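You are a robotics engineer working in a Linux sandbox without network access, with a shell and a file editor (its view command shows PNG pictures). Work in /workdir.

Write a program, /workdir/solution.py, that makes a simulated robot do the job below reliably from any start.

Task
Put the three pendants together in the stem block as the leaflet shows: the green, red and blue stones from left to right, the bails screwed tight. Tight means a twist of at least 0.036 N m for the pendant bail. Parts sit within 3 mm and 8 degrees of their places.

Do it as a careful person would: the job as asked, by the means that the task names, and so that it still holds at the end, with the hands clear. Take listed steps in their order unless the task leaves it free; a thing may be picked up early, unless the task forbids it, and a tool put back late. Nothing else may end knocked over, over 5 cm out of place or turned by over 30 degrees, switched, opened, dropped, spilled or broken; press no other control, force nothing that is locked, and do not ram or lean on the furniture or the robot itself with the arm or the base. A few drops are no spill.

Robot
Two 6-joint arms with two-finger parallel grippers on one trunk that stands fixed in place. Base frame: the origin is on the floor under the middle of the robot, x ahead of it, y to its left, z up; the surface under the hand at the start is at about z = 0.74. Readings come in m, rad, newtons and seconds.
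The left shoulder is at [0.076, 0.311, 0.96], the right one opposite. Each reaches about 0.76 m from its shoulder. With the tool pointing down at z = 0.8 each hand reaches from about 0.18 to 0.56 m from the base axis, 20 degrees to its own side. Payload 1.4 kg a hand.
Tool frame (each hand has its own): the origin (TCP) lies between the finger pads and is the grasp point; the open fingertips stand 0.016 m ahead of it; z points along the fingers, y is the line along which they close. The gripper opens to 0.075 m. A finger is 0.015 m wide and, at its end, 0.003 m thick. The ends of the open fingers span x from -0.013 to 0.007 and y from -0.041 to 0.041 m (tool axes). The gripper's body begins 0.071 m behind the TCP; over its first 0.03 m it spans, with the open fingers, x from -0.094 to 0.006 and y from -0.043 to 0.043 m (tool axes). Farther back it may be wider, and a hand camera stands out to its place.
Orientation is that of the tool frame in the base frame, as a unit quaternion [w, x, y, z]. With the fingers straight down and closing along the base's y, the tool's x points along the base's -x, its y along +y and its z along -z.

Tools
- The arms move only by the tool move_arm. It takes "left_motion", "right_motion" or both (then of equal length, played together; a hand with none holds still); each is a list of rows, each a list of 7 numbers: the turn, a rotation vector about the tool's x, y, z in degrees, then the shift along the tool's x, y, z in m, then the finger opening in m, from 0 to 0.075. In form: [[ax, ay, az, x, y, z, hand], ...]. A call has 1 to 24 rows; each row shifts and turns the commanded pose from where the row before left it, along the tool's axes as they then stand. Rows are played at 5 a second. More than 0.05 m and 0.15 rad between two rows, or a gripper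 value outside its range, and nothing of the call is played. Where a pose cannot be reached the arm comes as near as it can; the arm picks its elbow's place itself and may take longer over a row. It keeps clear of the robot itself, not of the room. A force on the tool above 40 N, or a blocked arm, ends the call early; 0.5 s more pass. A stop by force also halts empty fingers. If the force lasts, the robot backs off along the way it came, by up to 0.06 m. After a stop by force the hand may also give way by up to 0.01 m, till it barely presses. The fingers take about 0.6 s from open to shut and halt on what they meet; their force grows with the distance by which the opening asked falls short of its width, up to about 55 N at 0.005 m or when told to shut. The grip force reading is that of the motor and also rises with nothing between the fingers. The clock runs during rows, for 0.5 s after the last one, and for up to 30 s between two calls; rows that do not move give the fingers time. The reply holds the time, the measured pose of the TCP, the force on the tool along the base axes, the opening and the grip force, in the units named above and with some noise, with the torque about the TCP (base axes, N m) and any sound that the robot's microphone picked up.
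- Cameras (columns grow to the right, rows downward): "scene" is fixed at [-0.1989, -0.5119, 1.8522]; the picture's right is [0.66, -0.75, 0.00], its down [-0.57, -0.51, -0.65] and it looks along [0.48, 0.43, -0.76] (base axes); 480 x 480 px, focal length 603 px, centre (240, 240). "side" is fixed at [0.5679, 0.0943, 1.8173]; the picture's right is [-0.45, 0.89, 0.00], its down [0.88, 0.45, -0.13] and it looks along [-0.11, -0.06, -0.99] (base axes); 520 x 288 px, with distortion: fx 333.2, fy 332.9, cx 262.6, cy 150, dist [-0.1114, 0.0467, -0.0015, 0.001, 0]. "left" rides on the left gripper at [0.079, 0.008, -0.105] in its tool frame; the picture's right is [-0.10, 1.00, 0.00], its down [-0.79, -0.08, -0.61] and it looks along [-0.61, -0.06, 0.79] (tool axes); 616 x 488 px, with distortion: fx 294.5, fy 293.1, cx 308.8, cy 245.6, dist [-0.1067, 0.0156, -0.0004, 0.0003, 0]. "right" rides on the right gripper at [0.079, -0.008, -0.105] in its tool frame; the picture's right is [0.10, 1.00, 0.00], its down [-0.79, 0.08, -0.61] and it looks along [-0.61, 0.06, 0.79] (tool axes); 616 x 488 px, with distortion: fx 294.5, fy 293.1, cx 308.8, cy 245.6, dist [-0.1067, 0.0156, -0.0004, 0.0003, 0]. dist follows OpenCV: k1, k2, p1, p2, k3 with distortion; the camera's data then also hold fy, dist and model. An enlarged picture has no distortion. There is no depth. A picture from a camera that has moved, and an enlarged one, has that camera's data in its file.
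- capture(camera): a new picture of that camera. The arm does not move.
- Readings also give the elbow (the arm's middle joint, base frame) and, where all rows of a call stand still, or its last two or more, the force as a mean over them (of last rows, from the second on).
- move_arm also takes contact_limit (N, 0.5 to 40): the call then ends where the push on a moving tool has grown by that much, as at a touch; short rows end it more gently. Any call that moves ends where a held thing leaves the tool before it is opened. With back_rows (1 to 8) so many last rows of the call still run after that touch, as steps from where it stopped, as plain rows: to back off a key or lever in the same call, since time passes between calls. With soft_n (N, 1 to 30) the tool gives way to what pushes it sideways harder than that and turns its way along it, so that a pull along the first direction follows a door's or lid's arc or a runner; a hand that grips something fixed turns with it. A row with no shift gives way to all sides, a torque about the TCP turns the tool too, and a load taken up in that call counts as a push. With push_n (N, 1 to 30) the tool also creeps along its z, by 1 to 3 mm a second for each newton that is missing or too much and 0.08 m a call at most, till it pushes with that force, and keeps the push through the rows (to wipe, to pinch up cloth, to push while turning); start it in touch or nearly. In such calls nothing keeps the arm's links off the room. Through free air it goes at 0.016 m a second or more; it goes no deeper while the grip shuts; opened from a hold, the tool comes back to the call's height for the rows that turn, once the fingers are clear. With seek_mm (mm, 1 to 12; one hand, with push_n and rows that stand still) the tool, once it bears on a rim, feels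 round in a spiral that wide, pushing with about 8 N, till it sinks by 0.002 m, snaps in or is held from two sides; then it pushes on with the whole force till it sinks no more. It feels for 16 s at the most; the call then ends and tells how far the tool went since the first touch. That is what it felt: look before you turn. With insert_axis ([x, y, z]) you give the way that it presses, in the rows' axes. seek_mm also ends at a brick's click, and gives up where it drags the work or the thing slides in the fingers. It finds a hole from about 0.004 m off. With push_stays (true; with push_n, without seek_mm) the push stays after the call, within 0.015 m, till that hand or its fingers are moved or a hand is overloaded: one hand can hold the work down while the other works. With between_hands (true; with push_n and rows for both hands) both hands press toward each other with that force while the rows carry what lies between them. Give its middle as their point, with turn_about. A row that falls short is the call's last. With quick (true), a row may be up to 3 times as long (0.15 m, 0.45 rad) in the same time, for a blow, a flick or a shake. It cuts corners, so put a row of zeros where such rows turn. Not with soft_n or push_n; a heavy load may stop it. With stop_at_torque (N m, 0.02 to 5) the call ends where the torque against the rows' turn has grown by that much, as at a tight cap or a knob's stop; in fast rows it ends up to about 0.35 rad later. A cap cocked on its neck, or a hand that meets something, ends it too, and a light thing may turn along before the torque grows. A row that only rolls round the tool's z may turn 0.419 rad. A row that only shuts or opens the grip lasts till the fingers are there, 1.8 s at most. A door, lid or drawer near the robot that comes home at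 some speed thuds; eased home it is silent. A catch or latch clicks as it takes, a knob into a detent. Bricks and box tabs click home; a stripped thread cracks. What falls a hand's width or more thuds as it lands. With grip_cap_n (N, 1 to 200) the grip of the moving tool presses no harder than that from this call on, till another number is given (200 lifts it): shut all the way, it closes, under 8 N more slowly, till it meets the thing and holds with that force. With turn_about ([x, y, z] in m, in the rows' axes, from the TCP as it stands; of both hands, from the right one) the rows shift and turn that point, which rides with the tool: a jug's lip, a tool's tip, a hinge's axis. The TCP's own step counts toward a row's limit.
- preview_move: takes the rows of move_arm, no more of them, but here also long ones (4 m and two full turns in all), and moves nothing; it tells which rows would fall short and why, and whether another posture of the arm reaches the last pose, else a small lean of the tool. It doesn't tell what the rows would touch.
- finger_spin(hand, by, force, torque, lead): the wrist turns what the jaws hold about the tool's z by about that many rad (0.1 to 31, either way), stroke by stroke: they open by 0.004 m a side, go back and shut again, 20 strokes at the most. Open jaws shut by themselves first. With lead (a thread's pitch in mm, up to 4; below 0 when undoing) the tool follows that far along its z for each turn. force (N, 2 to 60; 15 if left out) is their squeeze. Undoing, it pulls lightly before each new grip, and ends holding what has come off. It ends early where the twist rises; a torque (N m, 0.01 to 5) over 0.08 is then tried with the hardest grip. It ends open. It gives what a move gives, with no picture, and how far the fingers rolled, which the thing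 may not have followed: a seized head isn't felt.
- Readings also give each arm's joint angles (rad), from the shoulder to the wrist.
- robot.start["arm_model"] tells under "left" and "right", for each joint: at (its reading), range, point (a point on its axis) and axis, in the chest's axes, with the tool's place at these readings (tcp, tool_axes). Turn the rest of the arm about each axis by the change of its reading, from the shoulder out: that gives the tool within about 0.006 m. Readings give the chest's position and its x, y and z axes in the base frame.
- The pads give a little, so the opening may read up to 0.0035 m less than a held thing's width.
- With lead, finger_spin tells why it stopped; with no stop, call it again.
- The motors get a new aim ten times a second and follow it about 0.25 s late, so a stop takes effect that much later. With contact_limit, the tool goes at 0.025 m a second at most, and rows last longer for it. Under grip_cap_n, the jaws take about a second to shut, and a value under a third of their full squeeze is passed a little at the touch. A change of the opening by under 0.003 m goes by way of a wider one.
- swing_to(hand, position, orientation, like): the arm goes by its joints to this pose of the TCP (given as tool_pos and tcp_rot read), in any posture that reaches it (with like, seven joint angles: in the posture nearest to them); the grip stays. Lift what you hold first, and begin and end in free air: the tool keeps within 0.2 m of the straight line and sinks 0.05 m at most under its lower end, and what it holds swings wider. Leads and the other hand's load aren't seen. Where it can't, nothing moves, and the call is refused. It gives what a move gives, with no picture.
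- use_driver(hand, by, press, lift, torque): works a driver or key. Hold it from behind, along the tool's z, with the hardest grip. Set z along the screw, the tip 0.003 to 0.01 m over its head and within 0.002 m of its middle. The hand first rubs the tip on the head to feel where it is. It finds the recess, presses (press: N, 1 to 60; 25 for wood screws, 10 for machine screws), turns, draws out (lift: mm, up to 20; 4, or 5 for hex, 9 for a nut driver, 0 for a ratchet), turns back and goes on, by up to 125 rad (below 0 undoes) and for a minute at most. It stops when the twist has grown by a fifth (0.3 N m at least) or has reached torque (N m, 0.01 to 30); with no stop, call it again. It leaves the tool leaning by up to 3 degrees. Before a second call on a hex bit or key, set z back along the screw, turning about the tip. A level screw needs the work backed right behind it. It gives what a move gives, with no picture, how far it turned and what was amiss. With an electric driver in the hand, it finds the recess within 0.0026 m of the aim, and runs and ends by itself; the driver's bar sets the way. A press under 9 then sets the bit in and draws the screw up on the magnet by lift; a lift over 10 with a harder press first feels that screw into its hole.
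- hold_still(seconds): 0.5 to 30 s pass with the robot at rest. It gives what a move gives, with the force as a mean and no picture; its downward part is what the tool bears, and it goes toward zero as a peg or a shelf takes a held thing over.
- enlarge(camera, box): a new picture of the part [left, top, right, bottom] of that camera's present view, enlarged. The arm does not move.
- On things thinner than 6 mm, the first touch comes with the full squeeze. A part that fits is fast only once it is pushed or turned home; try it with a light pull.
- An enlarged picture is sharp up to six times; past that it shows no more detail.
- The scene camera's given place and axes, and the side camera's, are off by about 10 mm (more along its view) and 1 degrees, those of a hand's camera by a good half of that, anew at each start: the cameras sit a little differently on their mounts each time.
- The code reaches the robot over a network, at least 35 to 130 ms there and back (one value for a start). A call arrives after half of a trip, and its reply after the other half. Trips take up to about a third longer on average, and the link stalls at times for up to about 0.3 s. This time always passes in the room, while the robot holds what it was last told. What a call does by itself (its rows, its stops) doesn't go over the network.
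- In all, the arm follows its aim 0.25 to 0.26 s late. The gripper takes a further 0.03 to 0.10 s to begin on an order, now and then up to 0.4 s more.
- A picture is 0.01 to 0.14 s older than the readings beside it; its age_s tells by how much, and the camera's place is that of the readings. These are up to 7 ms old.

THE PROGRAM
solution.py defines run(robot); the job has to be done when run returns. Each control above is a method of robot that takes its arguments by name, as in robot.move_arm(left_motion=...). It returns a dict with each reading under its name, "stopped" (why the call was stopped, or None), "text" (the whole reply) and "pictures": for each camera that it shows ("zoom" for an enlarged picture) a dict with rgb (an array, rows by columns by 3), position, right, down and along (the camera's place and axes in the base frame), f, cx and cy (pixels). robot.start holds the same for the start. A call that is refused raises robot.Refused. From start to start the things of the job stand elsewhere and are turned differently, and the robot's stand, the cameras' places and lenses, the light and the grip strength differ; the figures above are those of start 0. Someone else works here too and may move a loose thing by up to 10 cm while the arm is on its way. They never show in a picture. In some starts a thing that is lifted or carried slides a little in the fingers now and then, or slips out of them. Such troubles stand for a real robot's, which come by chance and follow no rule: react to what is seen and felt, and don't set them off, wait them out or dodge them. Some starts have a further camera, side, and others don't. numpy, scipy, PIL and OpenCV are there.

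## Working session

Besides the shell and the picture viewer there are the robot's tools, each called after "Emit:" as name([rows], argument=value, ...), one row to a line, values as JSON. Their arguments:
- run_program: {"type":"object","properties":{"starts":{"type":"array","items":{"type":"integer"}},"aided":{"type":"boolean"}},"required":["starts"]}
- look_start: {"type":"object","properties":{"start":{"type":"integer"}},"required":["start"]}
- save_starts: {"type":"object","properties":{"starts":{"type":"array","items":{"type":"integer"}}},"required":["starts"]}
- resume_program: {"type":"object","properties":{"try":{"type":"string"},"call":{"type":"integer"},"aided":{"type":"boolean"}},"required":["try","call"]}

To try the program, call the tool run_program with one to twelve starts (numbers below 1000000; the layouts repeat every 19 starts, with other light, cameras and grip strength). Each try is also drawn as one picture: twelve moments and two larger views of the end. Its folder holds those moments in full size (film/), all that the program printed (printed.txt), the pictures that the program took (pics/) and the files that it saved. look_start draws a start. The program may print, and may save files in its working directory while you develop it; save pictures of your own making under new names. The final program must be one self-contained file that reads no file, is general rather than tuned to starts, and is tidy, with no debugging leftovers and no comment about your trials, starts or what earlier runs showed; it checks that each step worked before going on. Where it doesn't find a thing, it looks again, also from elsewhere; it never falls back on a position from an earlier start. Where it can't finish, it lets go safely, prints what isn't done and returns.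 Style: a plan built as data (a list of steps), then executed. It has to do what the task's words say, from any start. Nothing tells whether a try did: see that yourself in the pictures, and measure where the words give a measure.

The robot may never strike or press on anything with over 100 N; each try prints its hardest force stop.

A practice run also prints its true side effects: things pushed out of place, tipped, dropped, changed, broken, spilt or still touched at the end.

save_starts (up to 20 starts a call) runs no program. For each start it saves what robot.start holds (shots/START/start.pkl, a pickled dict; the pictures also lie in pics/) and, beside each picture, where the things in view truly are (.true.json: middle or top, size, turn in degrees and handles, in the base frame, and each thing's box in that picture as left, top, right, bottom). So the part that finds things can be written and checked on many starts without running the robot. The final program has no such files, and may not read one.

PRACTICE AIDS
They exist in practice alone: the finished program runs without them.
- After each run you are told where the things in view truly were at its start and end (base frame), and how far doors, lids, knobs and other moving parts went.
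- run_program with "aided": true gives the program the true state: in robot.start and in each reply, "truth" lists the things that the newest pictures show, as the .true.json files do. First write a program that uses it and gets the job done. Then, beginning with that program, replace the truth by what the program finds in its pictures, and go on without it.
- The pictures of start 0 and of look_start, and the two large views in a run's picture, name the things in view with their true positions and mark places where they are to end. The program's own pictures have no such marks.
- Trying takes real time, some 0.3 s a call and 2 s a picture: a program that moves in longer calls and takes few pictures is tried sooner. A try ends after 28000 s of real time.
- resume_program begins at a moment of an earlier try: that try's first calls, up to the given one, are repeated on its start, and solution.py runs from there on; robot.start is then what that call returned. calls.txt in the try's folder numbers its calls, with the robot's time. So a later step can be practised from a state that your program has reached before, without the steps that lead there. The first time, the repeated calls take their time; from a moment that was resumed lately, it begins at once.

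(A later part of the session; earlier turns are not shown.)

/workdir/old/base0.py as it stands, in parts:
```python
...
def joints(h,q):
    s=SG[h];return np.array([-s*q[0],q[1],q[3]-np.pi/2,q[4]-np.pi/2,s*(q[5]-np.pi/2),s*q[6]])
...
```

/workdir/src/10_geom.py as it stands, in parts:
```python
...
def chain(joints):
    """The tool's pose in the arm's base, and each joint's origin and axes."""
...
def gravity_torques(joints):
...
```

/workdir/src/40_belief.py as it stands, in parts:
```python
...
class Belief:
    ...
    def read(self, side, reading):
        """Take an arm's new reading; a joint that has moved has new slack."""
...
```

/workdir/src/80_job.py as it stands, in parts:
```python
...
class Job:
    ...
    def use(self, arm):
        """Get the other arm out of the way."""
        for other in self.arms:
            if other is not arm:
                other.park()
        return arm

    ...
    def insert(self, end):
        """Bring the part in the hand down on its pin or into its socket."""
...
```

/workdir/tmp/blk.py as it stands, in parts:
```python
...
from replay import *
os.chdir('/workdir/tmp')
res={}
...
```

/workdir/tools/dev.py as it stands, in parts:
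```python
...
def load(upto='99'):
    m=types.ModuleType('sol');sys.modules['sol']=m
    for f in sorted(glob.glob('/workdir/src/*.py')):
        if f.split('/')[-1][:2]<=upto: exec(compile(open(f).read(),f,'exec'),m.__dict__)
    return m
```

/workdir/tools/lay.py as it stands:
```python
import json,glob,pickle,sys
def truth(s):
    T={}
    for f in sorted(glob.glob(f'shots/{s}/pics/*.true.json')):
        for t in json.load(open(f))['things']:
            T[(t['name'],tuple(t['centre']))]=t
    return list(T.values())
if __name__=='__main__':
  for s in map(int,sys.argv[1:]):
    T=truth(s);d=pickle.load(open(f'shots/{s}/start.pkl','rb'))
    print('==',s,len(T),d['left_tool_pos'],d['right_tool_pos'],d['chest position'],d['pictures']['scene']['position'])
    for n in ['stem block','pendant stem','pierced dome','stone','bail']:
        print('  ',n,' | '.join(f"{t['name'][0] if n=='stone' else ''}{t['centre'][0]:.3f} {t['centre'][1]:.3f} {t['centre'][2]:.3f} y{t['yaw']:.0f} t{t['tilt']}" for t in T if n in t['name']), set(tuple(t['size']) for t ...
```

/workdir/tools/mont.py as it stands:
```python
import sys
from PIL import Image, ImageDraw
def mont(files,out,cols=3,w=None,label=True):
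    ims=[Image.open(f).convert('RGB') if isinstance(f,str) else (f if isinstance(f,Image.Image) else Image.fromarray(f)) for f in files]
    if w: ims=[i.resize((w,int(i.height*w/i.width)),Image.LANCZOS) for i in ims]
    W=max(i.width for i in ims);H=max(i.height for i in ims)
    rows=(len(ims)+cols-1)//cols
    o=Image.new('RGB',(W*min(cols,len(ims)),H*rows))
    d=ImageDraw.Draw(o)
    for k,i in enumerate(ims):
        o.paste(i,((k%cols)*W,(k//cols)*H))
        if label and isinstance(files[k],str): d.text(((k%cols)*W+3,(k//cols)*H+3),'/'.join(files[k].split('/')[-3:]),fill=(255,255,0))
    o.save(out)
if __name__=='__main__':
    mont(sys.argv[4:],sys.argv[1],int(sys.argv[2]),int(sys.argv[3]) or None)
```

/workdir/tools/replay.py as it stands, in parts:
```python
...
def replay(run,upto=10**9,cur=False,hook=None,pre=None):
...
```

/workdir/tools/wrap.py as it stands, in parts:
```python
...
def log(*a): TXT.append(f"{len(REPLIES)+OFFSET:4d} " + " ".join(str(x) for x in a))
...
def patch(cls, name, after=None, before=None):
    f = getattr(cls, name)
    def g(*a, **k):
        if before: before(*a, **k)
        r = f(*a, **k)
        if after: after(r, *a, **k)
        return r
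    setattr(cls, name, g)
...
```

```bash
cd /workdir && ls runs | tail -8; ls runs/022*102* | head -30; cat tools/dev.py; grep -n "glide l" runs/022*102*/log.txt | head -60 | cut -c1-170
```

```text
018_start7
019_start13
020_start13
021_start13
022_start101
022_start102
022_start116
flex
calls.txt
film
film.png
log.pkl
log.txt
pics
printed.txt
solution.py
state00.pkl
state01.pkl
state02.pkl
state03.pkl
state06.pkl
state09.pkl
state12.pkl
state15.pkl
state18.pkl
state21.pkl
import glob,sys,pickle,json,types
sys.path[:0]=['/workdir/tools']
from mont import mont
from lay import truth
import numpy as np
np.set_printoptions(precision=2,suppress=True,linewidth=200)
def load(upto='99'):
    m=types.ModuleType('sol');sys.modules['sol']=m
    for f in sorted(glob.glob('/workdir/src/*.py')):
        if f.split('/')[-1][:2]<=upto: exec(compile(open(f).read(),f,'exec'),m.__dict__)
    return m
110:  89   glide l miss [ 1.2 -0.4  4.5] [ 0.  -0.2 -0.3] z 93.9 lead [ -6  -9 -32  24   9   5] F [0.0, 0.3, -2.0] Tz -0.06 w 74.9
143: 107   glide l miss [ 2.  -1.7  2.2] [-0.4 -0.6 -0.2] z 26.8 lead [ -4   7  10 -17  -8  -1] F [-1.4, 0.7, 1.5] Tz 0.05 w 69.9
149: 109   glide l miss [1.1 0.  3.6] [-0.1 -0.3 -0.1] z 5.4 lead [-3  5  9 -6 -7 -3] F [2.6, -1.7, 2.6] Tz 0.06 w 69.9
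153: 131   glide l miss [2.5 1.2 2.4] [-0.1 -0.5  0.2] z 97.4 lead [ -4 -19  -7   6  -5   6] F [-0.9, 1.2, -1.8] Tz -0.05 w 69.9
160: 135   glide l miss [0.6 0.3 0.3] [-0.   0.1  0.2] z 28.7 lead [ 5 14  5 -4 -7  6] F [0.6, -0.2, 1.8] Tz -0.01 w 69.9
163: 137   glide l miss [ 0.7 -1.   0.4] [ 0.  -0.4 -0.1] z 8.6 lead [  4  11   8 -11  -3   7] F [-0.9, 1.1, 1.2] Tz -0.02 w 69.9
167: 146   glide l miss [1.7 0.6 1.9] [-0.  -0.6  0.1] z 97.8 lead [ -4 -19  -5   3  -4   3] F [0.1, 0.4, -2.0] Tz -0.01 w 69.9
175: 150   glide l miss [-0.2  0.5  0.3] [ 0.   0.1 -0.1] z 28.7 lead [  4  11  10  -7  -6 -10] F [0.4, 0.3, 1.8] Tz 0.04 w 69.9
178: 152   glide l miss [0.8 0.1 0.2] [-0.1  0.1 -0. ] z 8.8 lead [  5  13   6  -7  -8 -12] F [-0.3, -0.5, 1.9] Tz 0.05 w 69.9
182: 161   glide l miss [2.4 0.4 1.9] [-0.4 -0.2  0.1] z 98.1 lead [ -2 -18  -8   4  -7   1] F [0.6, 0.1, -1.4] Tz -0.01 w 69.9
189: 165   glide l miss [0.2 0.1 0.7] [0.1 0.1 0.1] z 28.3 lead [ 5 13  4 -3 -6 -6] F [-0.2, -1.5, 1.5] Tz 0.03 w 69.9
192: 167   glide l miss [-0.2 -0.3  0.8] [0.1 0.2 0.2] z 8.2 lead [ 5 15  0  1 -8 -3] F [0.7, -0.5, 1.2] Tz 0.02 w 69.9
196: 176   glide l miss [2.1 0.1 1.6] [-0.4 -0.2  0.1] z 98.4 lead [ -3 -17  -7   4  -7   1] F [-0.2, 0.3, -2.1] Tz -0.04 w 69.9
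203: 180   glide l miss [0.5 0.2 0.1] [ 0.  -0.2  0.1] z 28.9 lead [  1  10  12 -12   0   1] F [-0.7, -0.5, 0.6] Tz 0.05 w 69.9
206: 182   glide l miss [1.  0.1 0.3] [-0.2 -0.4  0.1] z 8.7 lead [  2   7  17 -18   8   2] F [1.5, -0.4, 1.5] Tz -0.01 w 69.9
210: 191   glide l miss [ 2.  -0.2  1. ] [-0.2 -0.6  0.1] z 99.4 lead [ -5 -17  -5   0  -2   4] F [0.0, 1.0, -1.5] Tz -0.03 w 69.9
217: 195   glide l miss [1.3 0.5 0.3] [ 0.1 -0.2  0.1] z 28.7 lead [ 1 13  7 -8 10 -1] F [-0.3, 0.1, 1.0] Tz 0.0 w 69.9
221: 197   glide l miss [ 0.8 -0.3  0.1] [ 0.  -0.2  0.1] z 8.9 lead [  1  12   8 -10   9   0] F [-0.3, -0.4, 1.3] Tz 0.0 w 69.9
225: 206   glide l miss [2.4 1.3 1.7] [-0.4 -0.4  0.2] z 98.4 lead [ -2 -21  -1   0  -2   1] F [-0.5, 0.8, -0.8] Tz -0.05 w 69.9
232: 210   glide l miss [ 1.5 -0.2  1.2] [-0.3 -0.7  0.1] z 27.8 lead [  4   4  20 -22  -2  -2] F [-0.3, 0.1, 1.3] Tz 0.03 w 69.9
235: 212   glide l miss [-0.2 -0.3  1. ] [-0.2 -0.4 -0. ] z 8.0 lead [  2   5  19 -17   9   1] F [0.6, -0.8, 0.9] Tz -0.02 w 69.9
239: 221   glide l miss [ 0.1 -0.4  2. ] [-0.6 -0.5 -0.1] z 96.4 lead [ -3 -26   5  -4  -3   1] F [0.2, 1.0, -2.0] Tz -0.02 w 69.9
249: 225   glide l miss [1.9 0.1 4. ] [-0.2 -0.8  0.2] z 39.3 lead [  5 -30  29 -25  -9  -2] F [12.4, 0.9, -1.2] Tz 0.01 w 25.8
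254: 227   glide l miss [ -5.7  -3.1 -17.7] [-0.2  2.  -0.1] z 47.4 lead [ -7  28 -14   4  -8   7] F [-30.2, -1.6, 3.8] Tz 0.01 w 25.8
259: 231   glide l miss [ -5.4  -0.6 -15. ] [-0.6  6.2  0. ] z 113.2 lead [ -1  31 -21  31   0  -1] F [8.7, 0.7, 2.2] Tz -0.03 w 37.6
341: 279   glide l miss [ 2.7 -0.5  5.6] [ 0.2 -1.1  0.1] z 37.7 lead [ -3 -24  20 -19  -3  -2] F [7.3, -0.1, -0.7] Tz 0.02 w 25.8
345: 281   glide l miss [ 0.1  0.4 -1.6] [-0.1 -0.  -0. ] z 30.7 lead [-4 14  7 -8 -5  5] F [0.3, 0.2, 1.5] Tz -0.07 w 25.8
349: 284   glide l miss [ 0.3  0.6 -1. ] [ 0.1 -0.2  0.1] z 30.0 lead [ -5  10  14 -16   3   6] F [-5.1, 0.1, 2.0] Tz 0.0 w 25.8
356: 289   glide l miss [3.3 0.9 7.7] [ 0.1 -0.9 -0. ] z 62.7 lead [  0 -16 -18  11  -1  -1] F [-2.0, -0.5, -1.4] Tz -0.02 w 11.0
360: 291   glide l miss [1.  0.2 2. ] [ 0.  -0.1  0. ] z 96.5 lead [  0  -4 -24  17  -1   0] F [-7.0, -0.4, -1.8] Tz 0.0 w 11.0
367: 294   glide l miss [ 0.4 -0.1  0.8] [-0.2 -0.2 -0.1] z 53.3 lead [  0   9   9 -11  -7  -9] F [0.0, -0.1, 1.6] Tz -0.03 w 11.0
373: 296   glide l miss [1.2 0.  0.4] [-0.1 -0.2  0. ] z 22.6 lead [ -4  10   9 -12  -7   5] F [1.5, -0.1, 1.7] Tz -0.02 w 11.0
374: 297   glide l miss [0.5 0.8 0.2] [ 0.1 -0.3  0. ] z 22.8 lead [ -5   8  14 -15  -2   5] F [1.0, 0.7, 0.9] Tz 0.0 w 11.0
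375: 298   glide l miss [ 0.6 -0.9 -0.1] [-0.1 -0.2 -0.1] z 23.1 lead [ -6  10  11 -17  -1   6] F [0.4, 0.7, 1.3] Tz -0.02 w 11.0
376: 299   glide l miss [ 1.1 -0.   0.1] [ 0.  -0.1  0.1] z 22.9 lead [ -5  11   9 -14   1   5] F [0.4, 0.4, 1.5] Tz -0.05 w 11.0
377: 300   glide l miss [ 1.   1.1 -0. ] [0.1 0.1 0.2] z 23.0 lead [ -2  12   7 -10   1   4] F [0.7, 0.8, 2.2] Tz -0.04 w 11.0
384: 302   glide l miss [0.1 0.5 0.1] [0.  0.1 0.1] z 22.9 lead [ -3  11   9 -12   1   6] F [0.7, 0.9, 0.9] Tz -0.07 w 11.0
394: 309   glide l miss [ 1.3 -0.9  1.6] [-0.4 -0.4  0. ] z 70.0 lead [ -1 -12  -8   3  -1   2] F [0.4, -0.7, -2.6] Tz -0.03 w 23.9
399: 311   glide l miss [ 0.6 -0.8  1.6] [-0.2 -0.3 -0.1] z 96.8 lead [ -2 -11 -10   7   0   2] F [-0.6, -0.9, -1.3] Tz 0.0 w 54.0
405: 315   glide l miss [-1.5  1.3 -0.5] [-0.   0.1  0.2] z 43.4 lead [  6   7  19 -17   8   6] F [1.4, 0.0, 1.9] Tz -0.02 w 54.0
410: 317   glide l miss [-1.9  0.4 -1.2] [-0.2  0.4  0.3] z 30.0 lead [ -2  11  16 -13   6   8] F [1.3, 0.1, 1.5] Tz -0.04 w 54.0
411: 318   glide l miss [-1.   0.9  0.9] [ 0.1 -0.2 -0.1] z 27.9 lead [ -1   2  26 -21   6   2] F [1.9, 0.8, 1.2] Tz -0.03 w 54.0
412: 319   glide l miss [1.8 0.9 4.7] [-0.1 -0.4 -0. ] z 24.1 lead [-1  3  8 -8  3  3] F [2.0, 1.8, 0.7] Tz 0.0 w 54.0
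413: 320   glide l miss [-1.6 -0.1 -3.1] [-0.1  0.5  0.1] z 32.0 lead [-1 14 10 -9  3  5] F [0.1, 0.3, 2.0] Tz -0.01 w 54.0
414: 321   glide l miss [1.7 0.4 4.7] [ 0.1 -0.5  0.1] z 24.1 lead [-2  0 10 -8  3  6] F [1.6, 0.5, 0.4] Tz -0.03 w 54.0
419: 324   glide l miss [-0.3  0.1 -0.1] [-0.   0.2  0.1] z 29.0 lead [-1  8  7 -5  0  7] F [1.0, 1.2, 0.8] Tz -0.03 w 54.0
426: 329   glide l miss [2.9 0.9 6.3] [ 0.2 -0.9  0.1] z 62.5 lead [  1 -20  -9   6   0   1] F [-1.6, 0.5, -1.5] Tz -0.01 w 39.1
431: 331   glide l miss [-0.9  0.6 -0.6] [-0.   0.1  0. ] z 98.8 lead [ 2 -8 -4  8  0  0] F [-3.9, -1.3, -1.6] Tz 0.0 w 39.1
439: 335   glide l miss [ 1.2  0.7 -1.5] [ 0.2  0.2 -0.1] z 80.2 lead [ 6 15  3 -4  8 -8] F [0.6, -0.2, 1.7] Tz 0.05 w 39.1
446: 337   glide l miss [ 0.9  0.1 -2. ] [-0.2  0.2  0. ] z 64.1 lead [  1  13   8 -10   4   2] F [1.5, -0.3, 2.0] Tz -0.03 w 39.1
447: 338   glide l miss [ 0.4  0.1 -0.3] [0.2 0.2 0.2] z 62.4 lead [ 0 15  1 -3  4  7] F [0.2, -0.2, 1.4] Tz -0.07 w 39.1
465: 348   glide l miss [ 1.  -2.4  3.2] [-0.4 -0.5 -0. ] z 80.7 lead [  0 -14 -13   8   0   2] F [0.2, -0.1, -2.1] Tz 0.01 w 52.1
472: 350   glide l miss [ 2.  -2.1  4.2] [-0.3 -0.4 -0.1] z 94.0 lead [ -1 -11 -22  17   0   2] F [-0.6, 0.5, -2.4] Tz 0.0 w 52.1
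815: 542   glide l miss [ 0.3 -0.5 -0.7] [-0.  -0.4  0. ] z 61.1 lead [ -2  10  10 -15   9   8] F [-0.3, 0.5, 1.6] Tz 0.0 w 30.0
822: 546   glide l miss [-1.2 -0.3 -0.1] [ 0.  -0.2 -0. ] z 60.5 lead [ -3  -9  11 -10   9   0] F [2.4, -2.5, -0.2] Tz 0.06 w 11.8
824: 549   glide l miss [ 1.4 -0.3  1.5] [-0.3 -0.3  0.5] z 58.9 lead [  6 -13   8 -10   4  10] F [1.9, -1.7, 0.0] Tz -0.04 w 29.6
831: 553   glide l miss [-1.  -0.6  1.6] [-0.  -0.3 -0.2] z 58.7 lead [ -4 -14  10  -6   4  -4] F [2.1, -2.1, -0.6] Tz 0.03 w 11.8
833: 556   glide l miss [1.5 1.1 1. ] [-0.1 -0.5  0.3] z 59.4 lead [  6 -15  12 -13   4   7] F [1.8, -2.4, -0.6] Tz -0.04 w 29.6
839: 560   glide l miss [-2.  -1.8  1.5] [-0.5 -0.  -0.5] z 58.9 lead [ -4 -16  13 -10   2  -8] F [1.5, -2.2, -0.6] Tz 0.05 w 11.8
841: 563   glide l miss [1.1 0.5 1.2] [-0.2 -0.4  0.6] z 59.1 lead [  6 -15  13 -12   3  12] F [2.0, -1.0, -0.9] Tz 0.03 w 29.6
```

```bash
cd /workdir && cat > tmp/lead.py <<'EOF'
import sys;sys.path.insert(0,'/workdir/tools')
from replay import *
import os
run=sys.argv[1]
f=f'/workdir/runs/{run}/notes.pkl'
if not os.path.exists(f):
    C=[]
    def rec(m0): m0.patch(m0.Arm,'note',lambda r,s,reply,*a:C.append((len(m0.REPLIES),s.side,s.command.copy(),s.reading.joints.copy(),s.in_step,reply[s.side+'_force'],reply[s.side+'_torque'],reply['t'])))
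    replay(run,pre=rec,upto=int(sys.argv[2]));pickle.dump(C,open(f,'wb'))
EOF
(timeout 500 python tmp/lead.py 022_start102 560 & timeout 500 python tmp/lead.py 022_start101 560; wait); timeout 300 python tmp/lead.py 022_start116 560; ls -la runs/022*/notes.pkl
```

```text
Stopped, since the left stem is not where it was. Not done: fit the left lower dome; fit the green stone; fit the left upper dome; fit the left bail; tighten the left bail; take the hands away
Stopped, since the left stem is not where it was. Not done: fit the left lower dome; fit the green stone; fit the left upper dome; fit the left bail; tighten the left bail; take the hands away
-rw-r--r-- 1 agent agent 88922 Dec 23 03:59 runs/022_start101/notes.pkl
-rw-r--r-- 1 agent agent 99072 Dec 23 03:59 runs/022_start102/notes.pkl
-rw-r--r-- 1 agent agent 82786 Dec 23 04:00 runs/022_start116/notes.pkl
```

```bash
cd /workdir && cat > tmp/lead2.py <<'EOF'
import sys;sys.path.insert(0,'/workdir/tools')
from dev import *
import cv2
m=load('20')
def table(run):
    C=pickle.load(open(f'/workdir/runs/{run}/notes.pkl','rb'));rows=[];prev={}
    for n,side,cmd,q,ok,F,T,t in C:
        tool,o,tu=m.chain(q);ax=np.einsum('jab,jb->ja',tu,m.AXES)
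        J=np.c_[np.cross(ax,tool[:3,3]-o),ax]
        tau=J@np.r_[F,T]
        rows.append(dict(n=n,side=side,lead=cmd-q,q=q,ok=ok,tau=tau,g=m.gravity_torques(q),dq=q-prev.get(side,q),F=F));prev[side]=q
    return rows
if __name__=='__main__':
  for run in sys.argv[1:]:
    R=table(run)
    for side in ('left','right'):
        r=[x for x in R if x['side']==side and x['ok']]
        L=np.array([x['lead'] for x in r]);T=np.array([x['tau'] for x in r])
        out=[]
        for j in range(6):
            k=np.polyfit(T[:,j],L[:,j],1);out.append(f"K{1/k[0]:.0f} off{k[1]*1e3:.1f} sd{np.std(L[:,j]-np.polyval(k,T[:,j]))*1e3:.1f}")
        print(run,side,len(r),' | '.join(out))
  for x in R:
    if x['side']=='left' and 205<x['n']<335 and np.abs(x['dq']).max()>.004: print(x['n'],int(x['ok']),(x['lead']*1e3).round()[1:4],'tau',x['tau'].round(2)[1:4],'q',x['q'].round(2)[1:4],'dq',(x['dq']*1e3).round()[1:4],'g',x['g'][1:4].round(1))
EOF
python tmp/lead2.py 022_start101 022_start116 022_start102
```

```text
022_start101 left 290 K-102 off-2.6 sd5.2 | K-815 off1.6 sd14.7 | K-152 off3.9 sd10.4 | K-73 off-1.5 sd19.9 | K-21 off2.0 sd9.1 | K-14 off3.0 sd9.8
022_start101 right 85 K-55 off-8.6 sd72.7 | K845 off1.2 sd12.4 | K-134 off-2.4 sd19.2 | K-46 off6.5 sd31.7 | K-22 off-0.7 sd11.2 | K-11 off4.8 sd9.2
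022_start116 left 238 K-161 off-1.3 sd4.5 | K-126 off-0.0 sd11.1 | K-150 off5.4 sd9.4 | K438 off-4.3 sd9.0 | K137 off-5.2 sd7.7 | K-30 off1.4 sd6.2
022_start116 right 111 K-59 off-5.0 sd61.4 | K152 off3.6 sd23.8 | K-132 off-1.7 sd21.4 | K-40 off10.2 sd43.3 | K-16 off3.3 sd16.3 | K-10 off4.6 sd26.0
022_start102 left 216 K-82 off-0.9 sd14.9 | K-530 off2.4 sd19.8 | K-102 off1.3 sd21.3 | K-44 off12.0 sd40.5 | K-14 off-1.1 sd9.4 | K-12 off1.2 sd29.3
022_start102 right 198 K-101 off1.8 sd43.3 | K-4749 off-10.9 sd21.6 | K-85 off17.5 sd31.6 | K133 off-9.6 sd24.0 | K-122 off-0.5 sd11.6 | K62 off3.4 sd63.2
206 1 [-21.  -1.   0.] tau [0.39 0.44 0.18] q [ 0.68 -0.15 -0.65] dq [-143. -134.  284.] g [11.4  5.7  0.2]
208 1 [ 11.  10. -16.] tau [-0.37 -0.28 -0.03] q [ 0.8  -0.15 -0.71] dq [120.   2. -65.] g [11.8  5.4  0.1]
210 1 [  4.  20. -22.] tau [-0.44 -0.13  0.13] q [ 0.85 -0.14 -0.77] dq [ 45.  14. -54.] g [12.   5.2  0.1]
212 1 [  5.  19. -17.] tau [-0.5  -0.49 -0.16] q [ 0.89 -0.12 -0.83] dq [ 38.  18. -60.] g [12.1  5.1  0.1]
213 1 [ 0.  1. -5.] tau [0.56 0.96 0.62] q [ 0.89 -0.12 -0.82] dq [-0. -1.  5.] g [12.1  5.1  0.1]
215 1 [-10.  25.   1.] tau [-1.44 -2.43 -1.27] q [ 0.87 -0.09 -0.85] dq [-16.  27. -29.] g [12.   5.1  0.1]
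216 1 [-4. 23. 50.] tau [-1.84 -3.48 -1.95] q [ 0.83 -0.03 -0.92] dq [-39.  69. -67.] g [11.7  5.1  0.2]
218 1 [  5.  14. 100.] tau [-0.55 -0.81 -0.64] q [ 0.83 -0.02 -0.9 ] dq [ 2.  0. 24.] g [11.7  5.   0.2]
219 1 [-0.  2.  2.] tau [-0.3  -0.48 -0.23] q [ 0.83 -0.02 -0.9 ] dq [ 0. -2. -2.] g [11.7  5.   0.2]
221 1 [-26.   5.  -4.] tau [0.78 0.58 0.04] q [ 0.69 -0.16 -0.61] dq [-138. -139.  288.] g [11.4  5.6  0.1]
223 1 [-36. -11. -19.] tau [1.65 1.47 0.98] q [ 1.23 -1.   -0.51] dq [ 534. -835.  102.] g [14.6  6.1  0.5]
225 1 [-30.  29. -25.] tau [-1.32 -2.72 -2.9 ] q [ 1.23 -0.95 -0.6 ] dq [  0.  47. -90.] g [14.7  6.2  0.6]
227 1 [ 28. -13.   4.] tau [2.65 5.83 7.14] q [ 1.29 -1.1  -0.54] dq [  61. -146.   55.] g [14.9  6.3  0.7]
228 0 [0. 0. 0.] tau [1.95 2.19 1.93] q [ 1.32 -1.07 -0.51] dq [29. 22. 31.] g [14.8  6.1  0.5]
229 0 [ 3. 25.  8.] tau [-1.07 -1.9  -2.15] q [ 1.32 -1.1  -0.52] dq [ -1. -28.  -6.] g [14.9  6.2  0.6]
230 0 [ 3. 14. 12.] tau [-0.76 -1.32 -1.46] q [ 1.32 -1.09 -0.52] dq [ 0. 11. -3.] g [14.9  6.2  0.6]
231 0 [ 31. -21.  31.] tau [-1.89 -2.42 -2.12] q [ 1.1  -0.97 -0.53] dq [-220.  118.   -5.] g [14.3  6.3  0.7]
232 1 [ 44. -57.  51.] tau [1.54 2.54 2.77] q [ 1.1  -1.08 -0.46] dq [  -2. -108.   71.] g [14.2  6.2  0.8]
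233 1 [ 7.  2. -0.] tau [1.77 2.28 2.31] q [ 1.13 -1.14 -0.4 ] dq [ 37. -59.  51.] g [14.3  6.2  0.8]
234 1 [-11.  22.   7.] tau [-0.31 -1.41 -1.  ] q [-0.05  0.4  -0.43] dq [-1186.  1541.   -26.] g [5.3 5.8 0.2]
235 1 [  9. -11.  -9.] tau [0.33 1.1  0.83] q [-0.01  0.04 -0.53] dq [  44. -361.  -97.] g [6.3 6.4 0.9]
237 1 [ 18. -18.  15.] tau [1.18 1.81 1.18] q [ 0.63 -0.39 -0.35] dq [ 641. -428.  179.] g [11.1  5.8  0.2]
239 1 [-15.  12. -11.] tau [-0.37 -1.18 -0.91] q [ 0.62 -0.12 -0.56] dq [ -12.  264. -212.] g [10.9  5.6  0.1]
241 1 [-13.  14. -16.] tau [-0.43 -1.3  -0.78] q [ 0.15  0.45 -1.  ] dq [-471.  572. -440.] g [7.4 6.1 0.7]
243 1 [  2. -11.  -9.] tau [0.65 1.21 0.76] q [ 0.22  0.19 -1.08] dq [  68. -259.  -78.] g [8.7 6.8 1.2]
245 1 [  5.  -6. -17.] tau [0.64 1.23 0.75] q [ 0.19  0.32 -1.26] dq [ -30.  128. -179.] g [8.5 6.8 1.3]
247 1 [-11.  -9.   5.] tau [0.65 0.66 0.14] q [-0.02  0.19 -0.76] dq [-205. -127.  498.] g [6.5 6.6 1.1]
249 1 [ 16. -15.  -1.] tau [0.15 0.76 0.59] q [ 0.5   0.01 -0.78] dq [ 517. -183.  -20.] g [10.3  6.   0.5]
251 1 [ -9.   7. -10.] tau [-0.19 -0.99 -0.71] q [ 0.4   0.15 -0.85] dq [-105.  146.  -73.] g [9.5 6.  0.5]
253 1 [-12. -11.   8.] tau [ 0.57  0.42 -0.06] q [ 0.16  0.05 -0.48] dq [-235. -107.  373.] g [7.6 6.1 0.5]
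255 1 [ 6. -7. -2.] tau [0.52 1.37 0.69] q [-0.05  0.41 -0.44] dq [-207.  365.   40.] g [5.3 5.7 0.1]
277 1 [-11.  27. -21.] tau [-0.87 -1.1  -0.82] q [ 1.1  -0.77 -0.72] dq [ 1141. -1183.  -286.] g [14.4  6.4  0.7]
279 1 [-24.  19. -19.] tau [-0.76 -1.82 -1.64] q [ 1.09 -0.66 -0.83] dq [  -7.  113. -106.] g [14.3  6.3  0.7]
281 1 [14.  7. -8.] tau [-0.85 -0.54 -0.15] q [ 1.12 -0.68 -0.83] dq [ 29. -23.  -3.] g [14.4  6.3  0.7]
282 1 [ 5. -1. -5.] tau [ 0.09 -0.18 -0.24] q [ 1.12 -0.68 -0.83] dq [-2. -0.  7.] g [14.4  6.3  0.7]
284 1 [ 10.  14. -15.] tau [-0.17  0.91  1.12] q [ 1.1  -0.63 -0.87] dq [-19.  48. -48.] g [14.3  6.3  0.8]
285 1 [  0.  11. -13.] tau [-0.79 -1.24 -0.97] q [ 1.1  -0.64 -0.86] dq [  2. -11.  12.] g [14.3  6.3  0.8]
289 1 [-17. -18.  11.] tau [0.92 0.85 0.45] q [ 1.07 -0.72 -0.74] dq [-32. -75. 121.] g [14.2  6.3  0.7]
291 1 [ -4. -24.  17.] tau [1.69 2.19 1.76] q [ 1.05 -0.82 -0.62] dq [ -16. -102.  121.] g [14.2  6.3  0.7]
292 1 [  9.  11. -11.] tau [-0.65 -0.73 -0.23] q [ 0.31  0.52 -1.14] dq [-741. 1340. -524.] g [8.1 5.4 0.6]
294 1 [  9.   9. -11.] tau [-0.52 -0.38 -0.06] q [ 0.37  0.55 -1.23] dq [ 58.  33. -89.] g [8.3 5.1 0.6]
296 1 [ 10.   9. -12.] tau [-0.71 -0.83 -0.31] q [ 0.39  0.56 -1.26] dq [ 25.   5. -25.] g [8.4 5.  0.6]
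297 1 [  8.  14. -15.] tau [-0.3  -0.27 -0.06] q [ 0.4   0.55 -1.25] dq [ 5. -9.  8.] g [8.5 5.  0.6]
298 1 [ 10.  11. -17.] tau [-0.34 -0.16  0.06] q [ 0.4   0.55 -1.24] dq [-1.  0.  6.] g [8.5 5.  0.6]
303 1 [ 10.   8. -10.] tau [-0.52 -0.26  0.01] q [ 0.41  0.55 -1.26] dq [ 13.   7. -21.] g [8.6 4.9 0.6]
304 1 [ 10.   8. -10.] tau [-0.46 -0.74 -0.33] q [ 0.43  0.55 -1.28] dq [ 14.   6. -19.] g [8.6 4.9 0.6]
305 1 [ 15.   7. -11.] tau [-0.98 -0.25  0.22] q [ 0.44  0.56 -1.3 ] dq [  8.   7. -18.] g [8.6 4.8 0.6]
309 1 [-12.  -8.   3.] tau [ 0.7   0.28 -0.15] q [ 0.34  0.5  -1.14] dq [-96. -57. 160.] g [8.3 5.3 0.6]
311 1 [-11. -10.   7.] tau [ 0.38  0.25 -0.03] q [ 0.29  0.45 -1.03] dq [-53. -53. 112.] g [8.1 5.6 0.5]
312 1 [ 238. -287.  100.] tau [0.55 0.71 0.39] q [ 0.84 -0.39 -0.49] dq [ 553. -845.  532.] g [12.3  5.6  0.1]
313 1 [ 14.  11. -11.] tau [-0.63 -0.22  0.14] q [ 1.06 -0.69 -0.38] dq [ 224. -298.  111.] g [13.5  5.6  0. ]
315 1 [  7.  19. -17.] tau [-1.07 -0.78 -0.24] q [ 1.1  -0.66 -0.46] dq [ 40.  32. -74.] g [13.6  5.6  0. ]
317 1 [ 11.  16. -13.] tau [-0.89 -0.68 -0.23] q [ 1.12 -0.64 -0.5 ] dq [ 16.  24. -45.] g [13.6  5.6  0. ]
318 1 [  2.  26. -21.] tau [-0.88 -0.83 -0.41] q [ 1.12 -0.63 -0.5 ] dq [ 0.  6. -4.] g [13.6  5.5  0. ]
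319 1 [ 3.  8. -8.] tau [-0.73 -0.84 -0.51] q [ 1.12 -0.61 -0.51] dq [ 0. 15. -8.] g [13.6  5.5  0. ]
320 1 [14. 10. -9.] tau [-0.93 -0.48  0.02] q [ 1.12 -0.64 -0.49] dq [ -4. -24.  19.] g [13.6  5.6  0. ]
321 1 [ 1. 10. -9.] tau [-0.44 -0.54 -0.33] q [ 1.12 -0.62 -0.51] dq [  4.  23. -19.] g [13.6  5.5  0. ]
324 1 [ 8.  7. -5.] tau [-0.6  -0.55 -0.28] q [ 1.12 -0.63 -0.5 ] dq [ -0. -15.  12.] g [13.6  5.5  0. ]
329 1 [-20.  -9.   6.] tau [0.87 0.69 0.27] q [ 1.08 -0.7  -0.38] dq [-35. -70. 120.] g [13.5  5.6 -0. ]
331 1 [-8. -4.  8.] tau [1.15 1.31 0.89] q [ 1.06 -0.8  -0.26] dq [ -21. -104.  121.] g [13.5  5.6 -0. ]
332 1 [ 31. -44.  30.] tau [-0.37 -0.95 -0.68] q [ 0.66 -0.08 -0.49] dq [-398.  727. -231.] g [10.7  5.2 -0.2]
333 1 [ 13. -13.  10.] tau [0.14 0.44 0.29] q [ 0.68 -0.11 -0.47] dq [ 18. -31.  20.] g [10.9  5.2 -0.2]
```

```bash
cd /workdir && cat > tmp/lead3.py <<'EOF'
import sys;sys.path.insert(0,'/workdir/tmp')
from lead2 import *
import re
import matplotlib;matplotlib.use('Agg');import matplotlib.pyplot as plt
fig,ax=plt.subplots(2,3,figsize=(16,10));ax=ax.ravel()
for run in sys.argv[1:]:
    R=table(run);L=open(f'/workdir/runs/{run}/log.txt').read().split('\n')
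    gl={int(l.split()[0]) for l in L if ' glide ' in l}
    for side in ('left','right'):
        r=[x for x in R if x['side']==side and x['ok']]
        for i,x in enumerate(r):
            if x['n']<75 and i and r[i-1]['n']==x['n']-1 and np.abs(r[i-1]['dq']).max()>.1: x['dq2']=r[i-1]['dq']
            elif x['n'] in gl: x['dq2']=x['dq']
        r=[x for x in r if 'dq2' in x]
        for j in range(6):
            p=[(abs(x['g'][j]) if j not in(0,) else x['g'][1],1e3*(x['lead'][j]+(.5*(x['lead'][2]-.009*np.sign(x['dq2'][2])) if j in(1,3) else 0))) for x in r if abs(x['dq2'][j])>.025 and (j not in(1,3) or abs(x['dq2'][2])>.02)]
            ax[j].plot(*np.array(p).T,'o' if side=='left' else 'x',ms=4,label=run+side);ax[j].set_ylim(-35,35);ax[j].grid(True);ax[j].set_title(f'joint {j+1}')
ax[0].legend();plt.tight_layout();plt.savefig('/workdir/tmp/p.png',dpi=80)
EOF
python tmp/lead3.py 022_start101 022_start116 022_start102
```

```text
Traceback (most recent call last):
  File "/workdir/tmp/lead3.py", line 4, in <module>
    import matplotlib;matplotlib.use('Agg');import matplotlib.pyplot as plt
    ^^^^^^^^^^^^^^^^^
ModuleNotFoundError: No module named 'matplotlib'
```

```bash
cd /workdir && cat > tools/plot.py <<'EOF'
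import cv2,numpy as np
COL=[(200,0,0),(255,120,120),(0,140,0),(90,220,90),(0,0,220),(110,160,255),(200,0,200),(0,170,170),(120,120,0),(0,0,0),(255,150,0),(120,120,120)]
def panel(series,title='',xl=None,yl=None,W=500,H=400,line=False):
    im=np.full((H,W,3),255,np.uint8);P=np.concatenate([np.reshape(s,(-1,2)) for s in series])
    xl=xl or (P[:,0].min(),P[:,0].max()+1e-9);yl=yl or (P[:,1].min(),P[:,1].max()+1e-9)
    f=lambda x,y:(int(40+(x-xl[0])/(xl[1]-xl[0])*(W-55)),int(H-25-(y-yl[0])/(yl[1]-yl[0])*(H-45)))
    for y in np.linspace(*yl,9): cv2.line(im,f(xl[0],y),f(xl[1],y),(220,220,220));cv2.putText(im,f'{y:.3g}',(0,f(0,y)[1]+4),0,.4,(0,0,0))
    for x in np.linspace(*xl,7): cv2.line(im,f(x,yl[0]),f(x,yl[1]),(220,220,220));cv2.putText(im,f'{x:.3g}',(f(x,0)[0]-12,H-8),0,.4,(0,0,0))
    for k,s in enumerate(series):
        s=np.reshape(s,(-1,2))
        for x,y in s: cv2.circle(im,f(x,y),2,COL[k%12],-1,cv2.LINE_AA)
        if line and len(s): cv2.polylines(im,[np.array([f(*p) for p in s])],False,COL[k%12],1,cv2.LINE_AA)
    cv2.putText(im,title,(45,14),0,.5,(0,0,0));return im
def show(ims,cols=3,f='/workdir/tmp/p.png'):
    ims=list(ims)
    while len(ims)%cols: ims.append(np.full_like(ims[0],255))
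    cv2.imwrite(f,np.vstack([np.hstack(ims[i:i+cols]) for i in range(0,len(ims),cols)])[...,::-1])
EOF
cat > tmp/lead3.py <<'EOF'
import sys;sys.path.insert(0,'/workdir/tmp')
from lead2 import *
from plot import *
S=[[] for _ in range(6)]
for run in sys.argv[1:]:
    R=table(run);L=open(f'/workdir/runs/{run}/log.txt').read().split('\n')
    gl={int(l.split()[0]) for l in L if ' glide ' in l}
    for side in ('left','right'):
        r=[x for x in R if x['side']==side and x['ok']]
        for i,x in enumerate(r):
            if x['n']<75 and i and r[i-1]['n']==x['n']-1 and np.abs(r[i-1]['dq']).max()>.1: x['dq2']=r[i-1]['dq']
            elif x['n'] in gl: x['dq2']=x['dq']
        r=[x for x in r if 'dq2' in x]
        for j in range(6):
            S[j].append([(abs(x['g'][j]) if j not in(0,) else x['g'][1],1e3*(x['lead'][j]+(.5*(x['lead'][2]-.009*np.sign(x['dq2'][2])) if j in(1,3) else 0))) for x in r if abs(x['dq2'][j])>.025 and (j not in(1,3) or abs(x['dq2'][2])>.02)])
show([panel(S[j],f'joint {j+1}',yl=(-32,32)) for j in range(6)])
EOF
python tmp/lead3.py 022_start101 022_start116 022_start102
```

```text
(no output)
```

View /workdir/tmp/p.png

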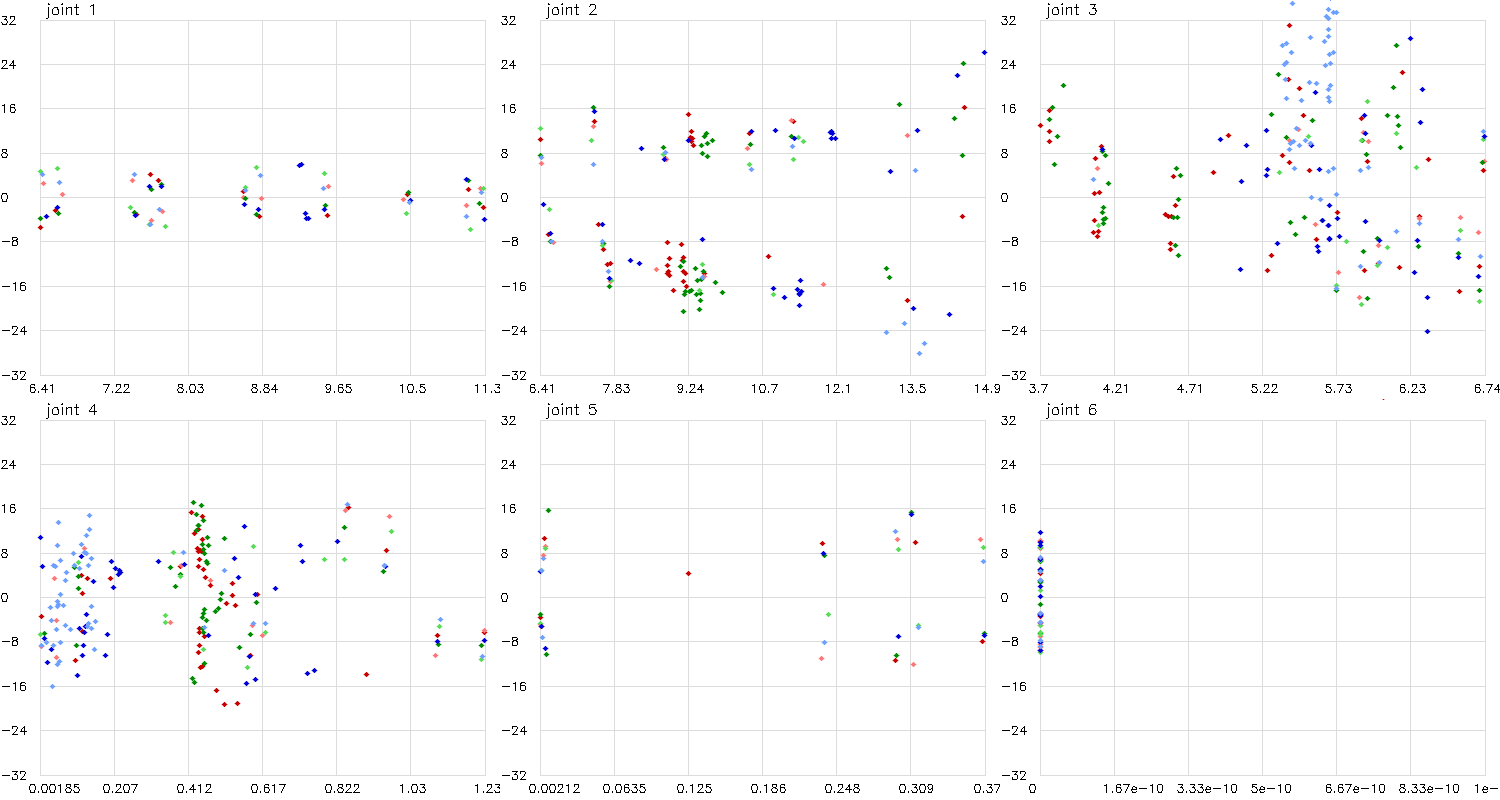

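```bash
cd /workdir && cat > tmp/lead4.py <<'EOF'
import sys;sys.path.insert(0,'/workdir/tmp')
from lead2 import *
R=table('022_start102');start,REP=pickle.load(open('/workdir/runs/022_start102/log.pkl','rb'))
for x in R:
    if x['side']=='right' and 400<x['n']<530 and np.abs(x['dq']).max()>.02: print(x['n'],int(x['ok']),(x['lead']*1e3).round(),'F',x['F'],'q',x['q'].round(2),'dq',(x['dq']*1e3).round()[1:4],len(REP[x['n']-1][1].get('right_motion',[])))
print(REP[478][2]['text'])
EOF
python tmp/lead4.py | sed -E 's/ +/ /g'
```

```text
401 1 [ 2. -9. 28. -23. -0. 4.] F [-2.1, -1.0, 1.5] q [ 0.4 1.14 -0.63 -0.59 -0.25 1.77] dq [ -1. -20. 24.] 8
412 1 [ 3. -33. 5. 1. 0. 0.] F [-3.9, -2.2, -1.2] q [ 0.4 1.11 -0.69 -0.48 -0.25 1.77] dq [-32. -72. 118.] 8
414 1 [ 2. -32. 1. 3. -0. 1.] F [-6.2, -3.3, -1.6] q [ 0.4 1.1 -0.8 -0.34 -0.25 1.77] dq [ -10. -110. 136.] 5
415 1 [ 69. -61. 175. -96. 81. -425.] F [1.9, 0.1, -0.4] q [ 0.72 1.09 -0.82 -0.2 0.2 -0.69] dq [ -5. -12. 140.] 24
416 1 [ 7. -15. 36. -18. 5. -4.] F [0.1, 1.5, 0.4] q [ 0.78 1.05 -0.68 -0.28 0.28 -1.11] dq [-47. 139. -79.] 7
418 1 [ 8. -19. 41. -25. 5. -5.] F [1.9, 0.6, -0.3] q [ 0.78 1.05 -0.61 -0.36 0.28 -1.11] dq [ 4. 66. -75.] 6
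420 1 [ 5. -9. 30. -15. 2. 3.] F [1.6, 1.1, 1.8] q [ 0.78 1.05 -0.59 -0.39 0.28 -1.11] dq [ 1. 24. -34.] 6
429 1 [ 5. -21. 10. -2. 1. 3.] F [-2.4, -3.7, -0.8] q [ 0.78 1.05 -0.59 -0.39 0.28 -1.12] dq [ -2. -31. 31.] 4
430 1 [ 6. -22. -5. 10. -7. 10.] F [-1.6, -2.2, -1.1] q [ 0.78 1.05 -0.61 -0.36 0.28 -1.11] dq [ -2. -22. 28.] 3
432 1 [ 4. -18. 28. -15. -4. 11.] F [1.4, 0.9, 0.9] q [ 0.78 1.05 -0.57 -0.4 0.28 -1.12] dq [ 2. 37. -37.] 7
435 1 [ 4. -16. 23. -18. -2. 11.] F [-1.7, -0.5, -0.2] q [ 0.79 1.04 -0.56 -0.4 0.27 -1.12] dq [ 0. 22. -12.] 6
436 1 [ 4. -5. 18. -6. -2. 6.] F [2.4, 1.2, 0.8] q [ 0.79 1.04 -0.58 -0.39 0.27 -1.12] dq [ 0. -21. 9.] 8
440 1 [ 4. -8. 34. -21. 1. 4.] F [-1.1, 0.7, 0.7] q [ 0.79 1.04 -0.59 -0.39 0.27 -1.12] dq [ -1. -25. 18.] 8
441 1 [ 4. -16. 24. -13. 0. 5.] F [2.3, 0.9, 0.8] q [ 0.79 1.04 -0.56 -0.41 0.27 -1.12] dq [ 1. 30. -26.] 6
442 1 [ 5. -10. 36. -21. 0. 7.] F [1.5, 0.8, 0.4] q [ 0.79 1.04 -0.58 -0.39 0.27 -1.12] dq [ -1. -25. 19.] 8
447 1 [ 5. -24. 10. -0. 0. 3.] F [-1.6, -1.0, -1.7] q [ 0.79 1.05 -0.59 -0.39 0.27 -1.12] dq [ -0. -33. 34.] 5
448 1 [ 3. -23. 12. -5. 10. 9.] F [-2.0, -2.2, -1.3] q [ 0.79 1.05 -0.63 -0.34 0.28 -1.11] dq [ -2. -42. 54.] 3
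450 1 [ 4. -16. 21. -8. 7. 3.] F [-0.1, 0.1, 0.0] q [ 0.79 1.05 -0.57 -0.41 0.28 -1.1 ] dq [ 3. 66. -65.] 7
451 1 [ 1. -8. 35. -19. 6. 7.] F [0.4, 1.9, 0.4] q [ 0.79 1.05 -0.6 -0.38 0.28 -1.1 ] dq [ -1. -32. 24.] 8
452 1 [ 1. -15. 30. -15. 4. 7.] F [1.8, 2.5, 0.4] q [ 0.79 1.05 -0.57 -0.4 0.28 -1.1 ] dq [ -0. 24. -21.] 6
454 1 [ 0. -2. 26. -13. 2. 7.] F [-0.1, 1.1, 1.7] q [ 0.78 1.05 -0.59 -0.38 0.28 -1.1 ] dq [ 1. -31. 23.] 8
456 1 [-0. -8. 18. -7. 1. 9.] F [0.5, 1.0, 0.7] q [ 0.78 1.05 -0.57 -0.41 0.28 -1.09] dq [ -0. 27. -23.] 6
467 1 [ 2. -30. 9. -2. 0. 2.] F [-1.1, -0.5, -1.7] q [ 0.78 1.04 -0.68 -0.28 0.28 -1.09] dq [-24. -99. 133.] 9
469 1 [-1. 3. 13. -8. -4. 8.] F [1.8, 0.7, 1.0] q [ 0.1 1.05 -0.63 -0.45 0.02 0.02] dq [ 15. 54. -170.] 21
471 1 [ 0. 4. 21. -11. -0. 7.] F [0.9, -0.8, 1.0] q [ 0.1 1.07 -0.58 -0.53 0.01 0.02] dq [ 15. 48. -77.] 6
473 1 [ 2. 4. 21. -12. -0. 9.] F [0.0, 0.3, 1.4] q [ 0.1 1.08 -0.55 -0.58 0.01 0.02] dq [ 11. 34. -52.] 7
479 1 [ 3. -27. -0. 2. 0. 2.] F [-1.5, -0.7, -2.4] q [ 0.1 1.04 -0.6 -0.47 0.01 0.01] dq [-40. -67. 119.] 8
481 1 [ 4. -27. 5. -1. 1. 2.] F [-5.1, -0.1, -1.1] q [ 0.1 1.02 -0.73 -0.31 0.01 0.01] dq [ -21. -136. 168.] 5
482 1 [ 6. -9. 21. -8. 5. -4.] F [-1.2, -0.9, -0.4] q [ 0.93 1.05 -0.82 -0.27 0.05 -0.24] dq [ 33. -84. 40.] 17
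484 1 [ 8. -28. 30. -16. 4. -5.] F [4.1, 4.2, 0.1] q [ 0.93 1.06 -0.73 -0.35 0.05 -0.24] dq [ 8. 86. -87.] 6
486 1 [ 3. -7. 37. -22. 4. 9.] F [-1.2, -0.2, 1.6] q [ 0.93 1.08 -0.75 -0.35 0.05 -0.25] dq [ 16. -22. 6.] 7
491 1 [ 6. -21. 42. -32. -0. 9.] F [5.2, 5.9, 2.7] q [ 0.93 1.06 -0.71 -0.37 0.06 -0.24] dq [-18. 49. -32.] 7
492 1 [ 7. -8. 40. -26. -2. 6.] F [-0.8, -0.7, 0.7] q [ 0.93 1.07 -0.75 -0.35 0.06 -0.24] dq [ 8. -43. 26.] 9
493 1 [ 6. -21. 43. -30. -2. 6.] F [4.9, 4.6, 2.2] q [ 0.93 1.07 -0.73 -0.37 0.06 -0.24] dq [ 2. 25. -17.] 8
494 1 [ 4. -10. 35. -20. -2. 9.] F [-3.3, -4.8, 1.0] q [ 0.93 1.08 -0.75 -0.35 0.06 -0.25] dq [ 2. -23. 13.] 9
497 1 [ 4. -19. 18. -8. -2. 5.] F [-2.1, -3.6, -0.5] q [ 0.93 1.07 -0.75 -0.34 0.06 -0.24] dq [ -0. -33. 30.] 4
499 1 [ 1. -20. 33. -17. -3. 4.] F [2.7, 2.2, 0.4] q [ 0.93 1.07 -0.8 -0.31 0.06 -0.24] dq [ -1. -51. 35.] 3
500 1 [ 4. -30. 24. -11. -7. -4.] F [3.4, 5.8, -0.9] q [ 0.93 1.07 -0.71 -0.37 0.05 -0.24] dq [ 0. 84. -61.] 4
502 1 [ 4. -2. 20. -11. -2. 6.] F [-1.2, -0.2, 1.4] q [ 0.93 1.07 -0.75 -0.35 0.05 -0.24] dq [ 6. -34. 16.] 8
506 1 [ 6. -12. 36. -20. -2. 6.] F [0.1, 0.8, 1.2] q [ 0.93 1.07 -0.74 -0.35 0.05 -0.24] dq [ 1. -30. 23.] 9
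510 1 [ 6. -12. 40. -22. -4. 4.] F [1.3, 0.1, 1.9] q [ 0.93 1.07 -0.75 -0.35 0.05 -0.24] dq [ -1. -22. 14.] 9
511 1 [ 6. -21. 33. -22. -3. 6.] F [2.9, 5.0, 2.2] q [ 0.93 1.07 -0.71 -0.37 0.05 -0.24] dq [ -6. 40. -24.] 6
512 1 [ 6. -7. 24. -12. -3. 6.] F [-0.6, 0.0, 0.2] q [ 0.93 1.07 -0.74 -0.36 0.05 -0.24] dq [ 1. -25. 15.] 9
515 1 [ 6. -10. 26. -15. -4. -4.] F [-3.7, -5.8, 0.0] q [ 0.93 1.08 -0.77 -0.35 0.05 -0.25] dq [ 10. -55. 43.] 4
517 1 [ 7. -16. 33. -15. -2. -4.] F [-0.1, 0.3, 0.2] q [ 0.93 1.08 -0.82 -0.32 0.05 -0.25] dq [ 5. -52. 35.] 4
518 1 [ 6. -33. 28. -18. 1. 6.] F [1.6, 2.8, -1.2] q [ 0.93 1.07 -0.73 -0.35 0.06 -0.24] dq [-13. 90. -36.] 4
520 1 [ 4. -20. 23. -10. -2. 3.] F [2.2, 3.3, -0.3] q [ 0.93 1.07 -0.71 -0.39 0.05 -0.24] dq [ -1. 18. -34.] 8
521 1 [ 4. -12. 26. -18. 0. 4.] F [1.8, 1.3, -0.2] q [ 0.93 1.07 -0.74 -0.36 0.05 -0.24] dq [ -0. -27. 28.] 9
526 1 [ 6. -18. 37. -28. -1. 1.] F [2.2, 1.7, 0.8] q [ 0.93 1.07 -0.73 -0.37 0.05 -0.23] dq [ 0. 26. -19.] 6
527 1 [ 7. -10. 45. -33. -1. -1.] F [4.2, 5.1, 4.0] q [ 0.93 1.07 -0.76 -0.35 0.05 -0.23] dq [ 1. -29. 22.] 9
528 1 [ 7. -14. 29. -22. -2. -1.] F [2.3, 2.0, 0.6] q [ 0.93 1.07 -0.72 -0.38 0.05 -0.23] dq [ -5. 41. -30.] 8
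529 1 [ 7. -6. 41. -29. -4. 0.] F [4.0, 5.0, 3.5] q [ 0.93 1.07 -0.75 -0.35 0.05 -0.23] dq [ 1. -34. 23.] 9
t: 759.2
left_tool_pos: [0.2503, 0.4336, 0.9507]
left_tcp_rot: [0.02, -0.226, 0.973, 0.039]
left_force: [-0.3, 0.2, -0.9]
left_torque: [0.02, -0.03, -0.02]
left_gripper_width: 0.0521
left_grip_force: 0.1
left_joint angles: [-0.552, -0.037, 0.0, 1.97, 1.145, 1.632, -0.096]
left_elbow: [0.069, 0.3052, 1.224]
right_tool_pos: [0.5157, -0.2525, 0.8012]
right_tcp_rot: [0.015, -0.057, 0.998, 0.005]
right_force: [-1.5, -0.7, -2.4]
right_torque: [0.01, -0.02, 0.04]
right_gripper_width: 0.0114
right_grip_force: 20.9
right_joint angles: [0.101, 1.04, 0.0, 0.974, 1.096, 1.56, -0.012]
right_elbow: [0.3059, -0.2748, 1.0929]
right joints allow a turn about the tool's z of: [2.094, -2.094]
chest position: [0.0001, -0.0001, 0.9601]
chest axes: [[1.0, 0.0, 0.0], [0.0, 1.0, 0.0], [0.0, 0.0, 1.0]]
stops so far: 1, the hardest at 40 N
```

```bash
cd /workdir && cat > tmp/lead5.py <<'EOF'
import sys;sys.path.insert(0,'/workdir/tmp')
from lead2 import *
from plot import *
S=[[] for _ in range(6)]
for run in sys.argv[1:]:
    R=table(run);L=open(f'/workdir/runs/{run}/log.txt').read().split('\n')
    gl={int(l.split()[0]) for l in L if ' glide ' in l or ' travel ' in l}
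    for side in ('left','right'):
        r=[x for x in R if x['side']==side and x['ok'] and (x['n'] in gl or x['n']<75)]
        for j in range(6):
            S[j].append([(1e3*x['lead'][j],x['tau'][j]) for x in r if x['q'][2]>-.2])
show([panel(S[j],f'joint {j+1}',xl=(-30,30),yl=(-2,2) if j<4 else (-.5,.5)) for j in range(6)])
EOF
python tmp/lead5.py 022_start101 022_start116 022_start102
```

```text
(no output)
```

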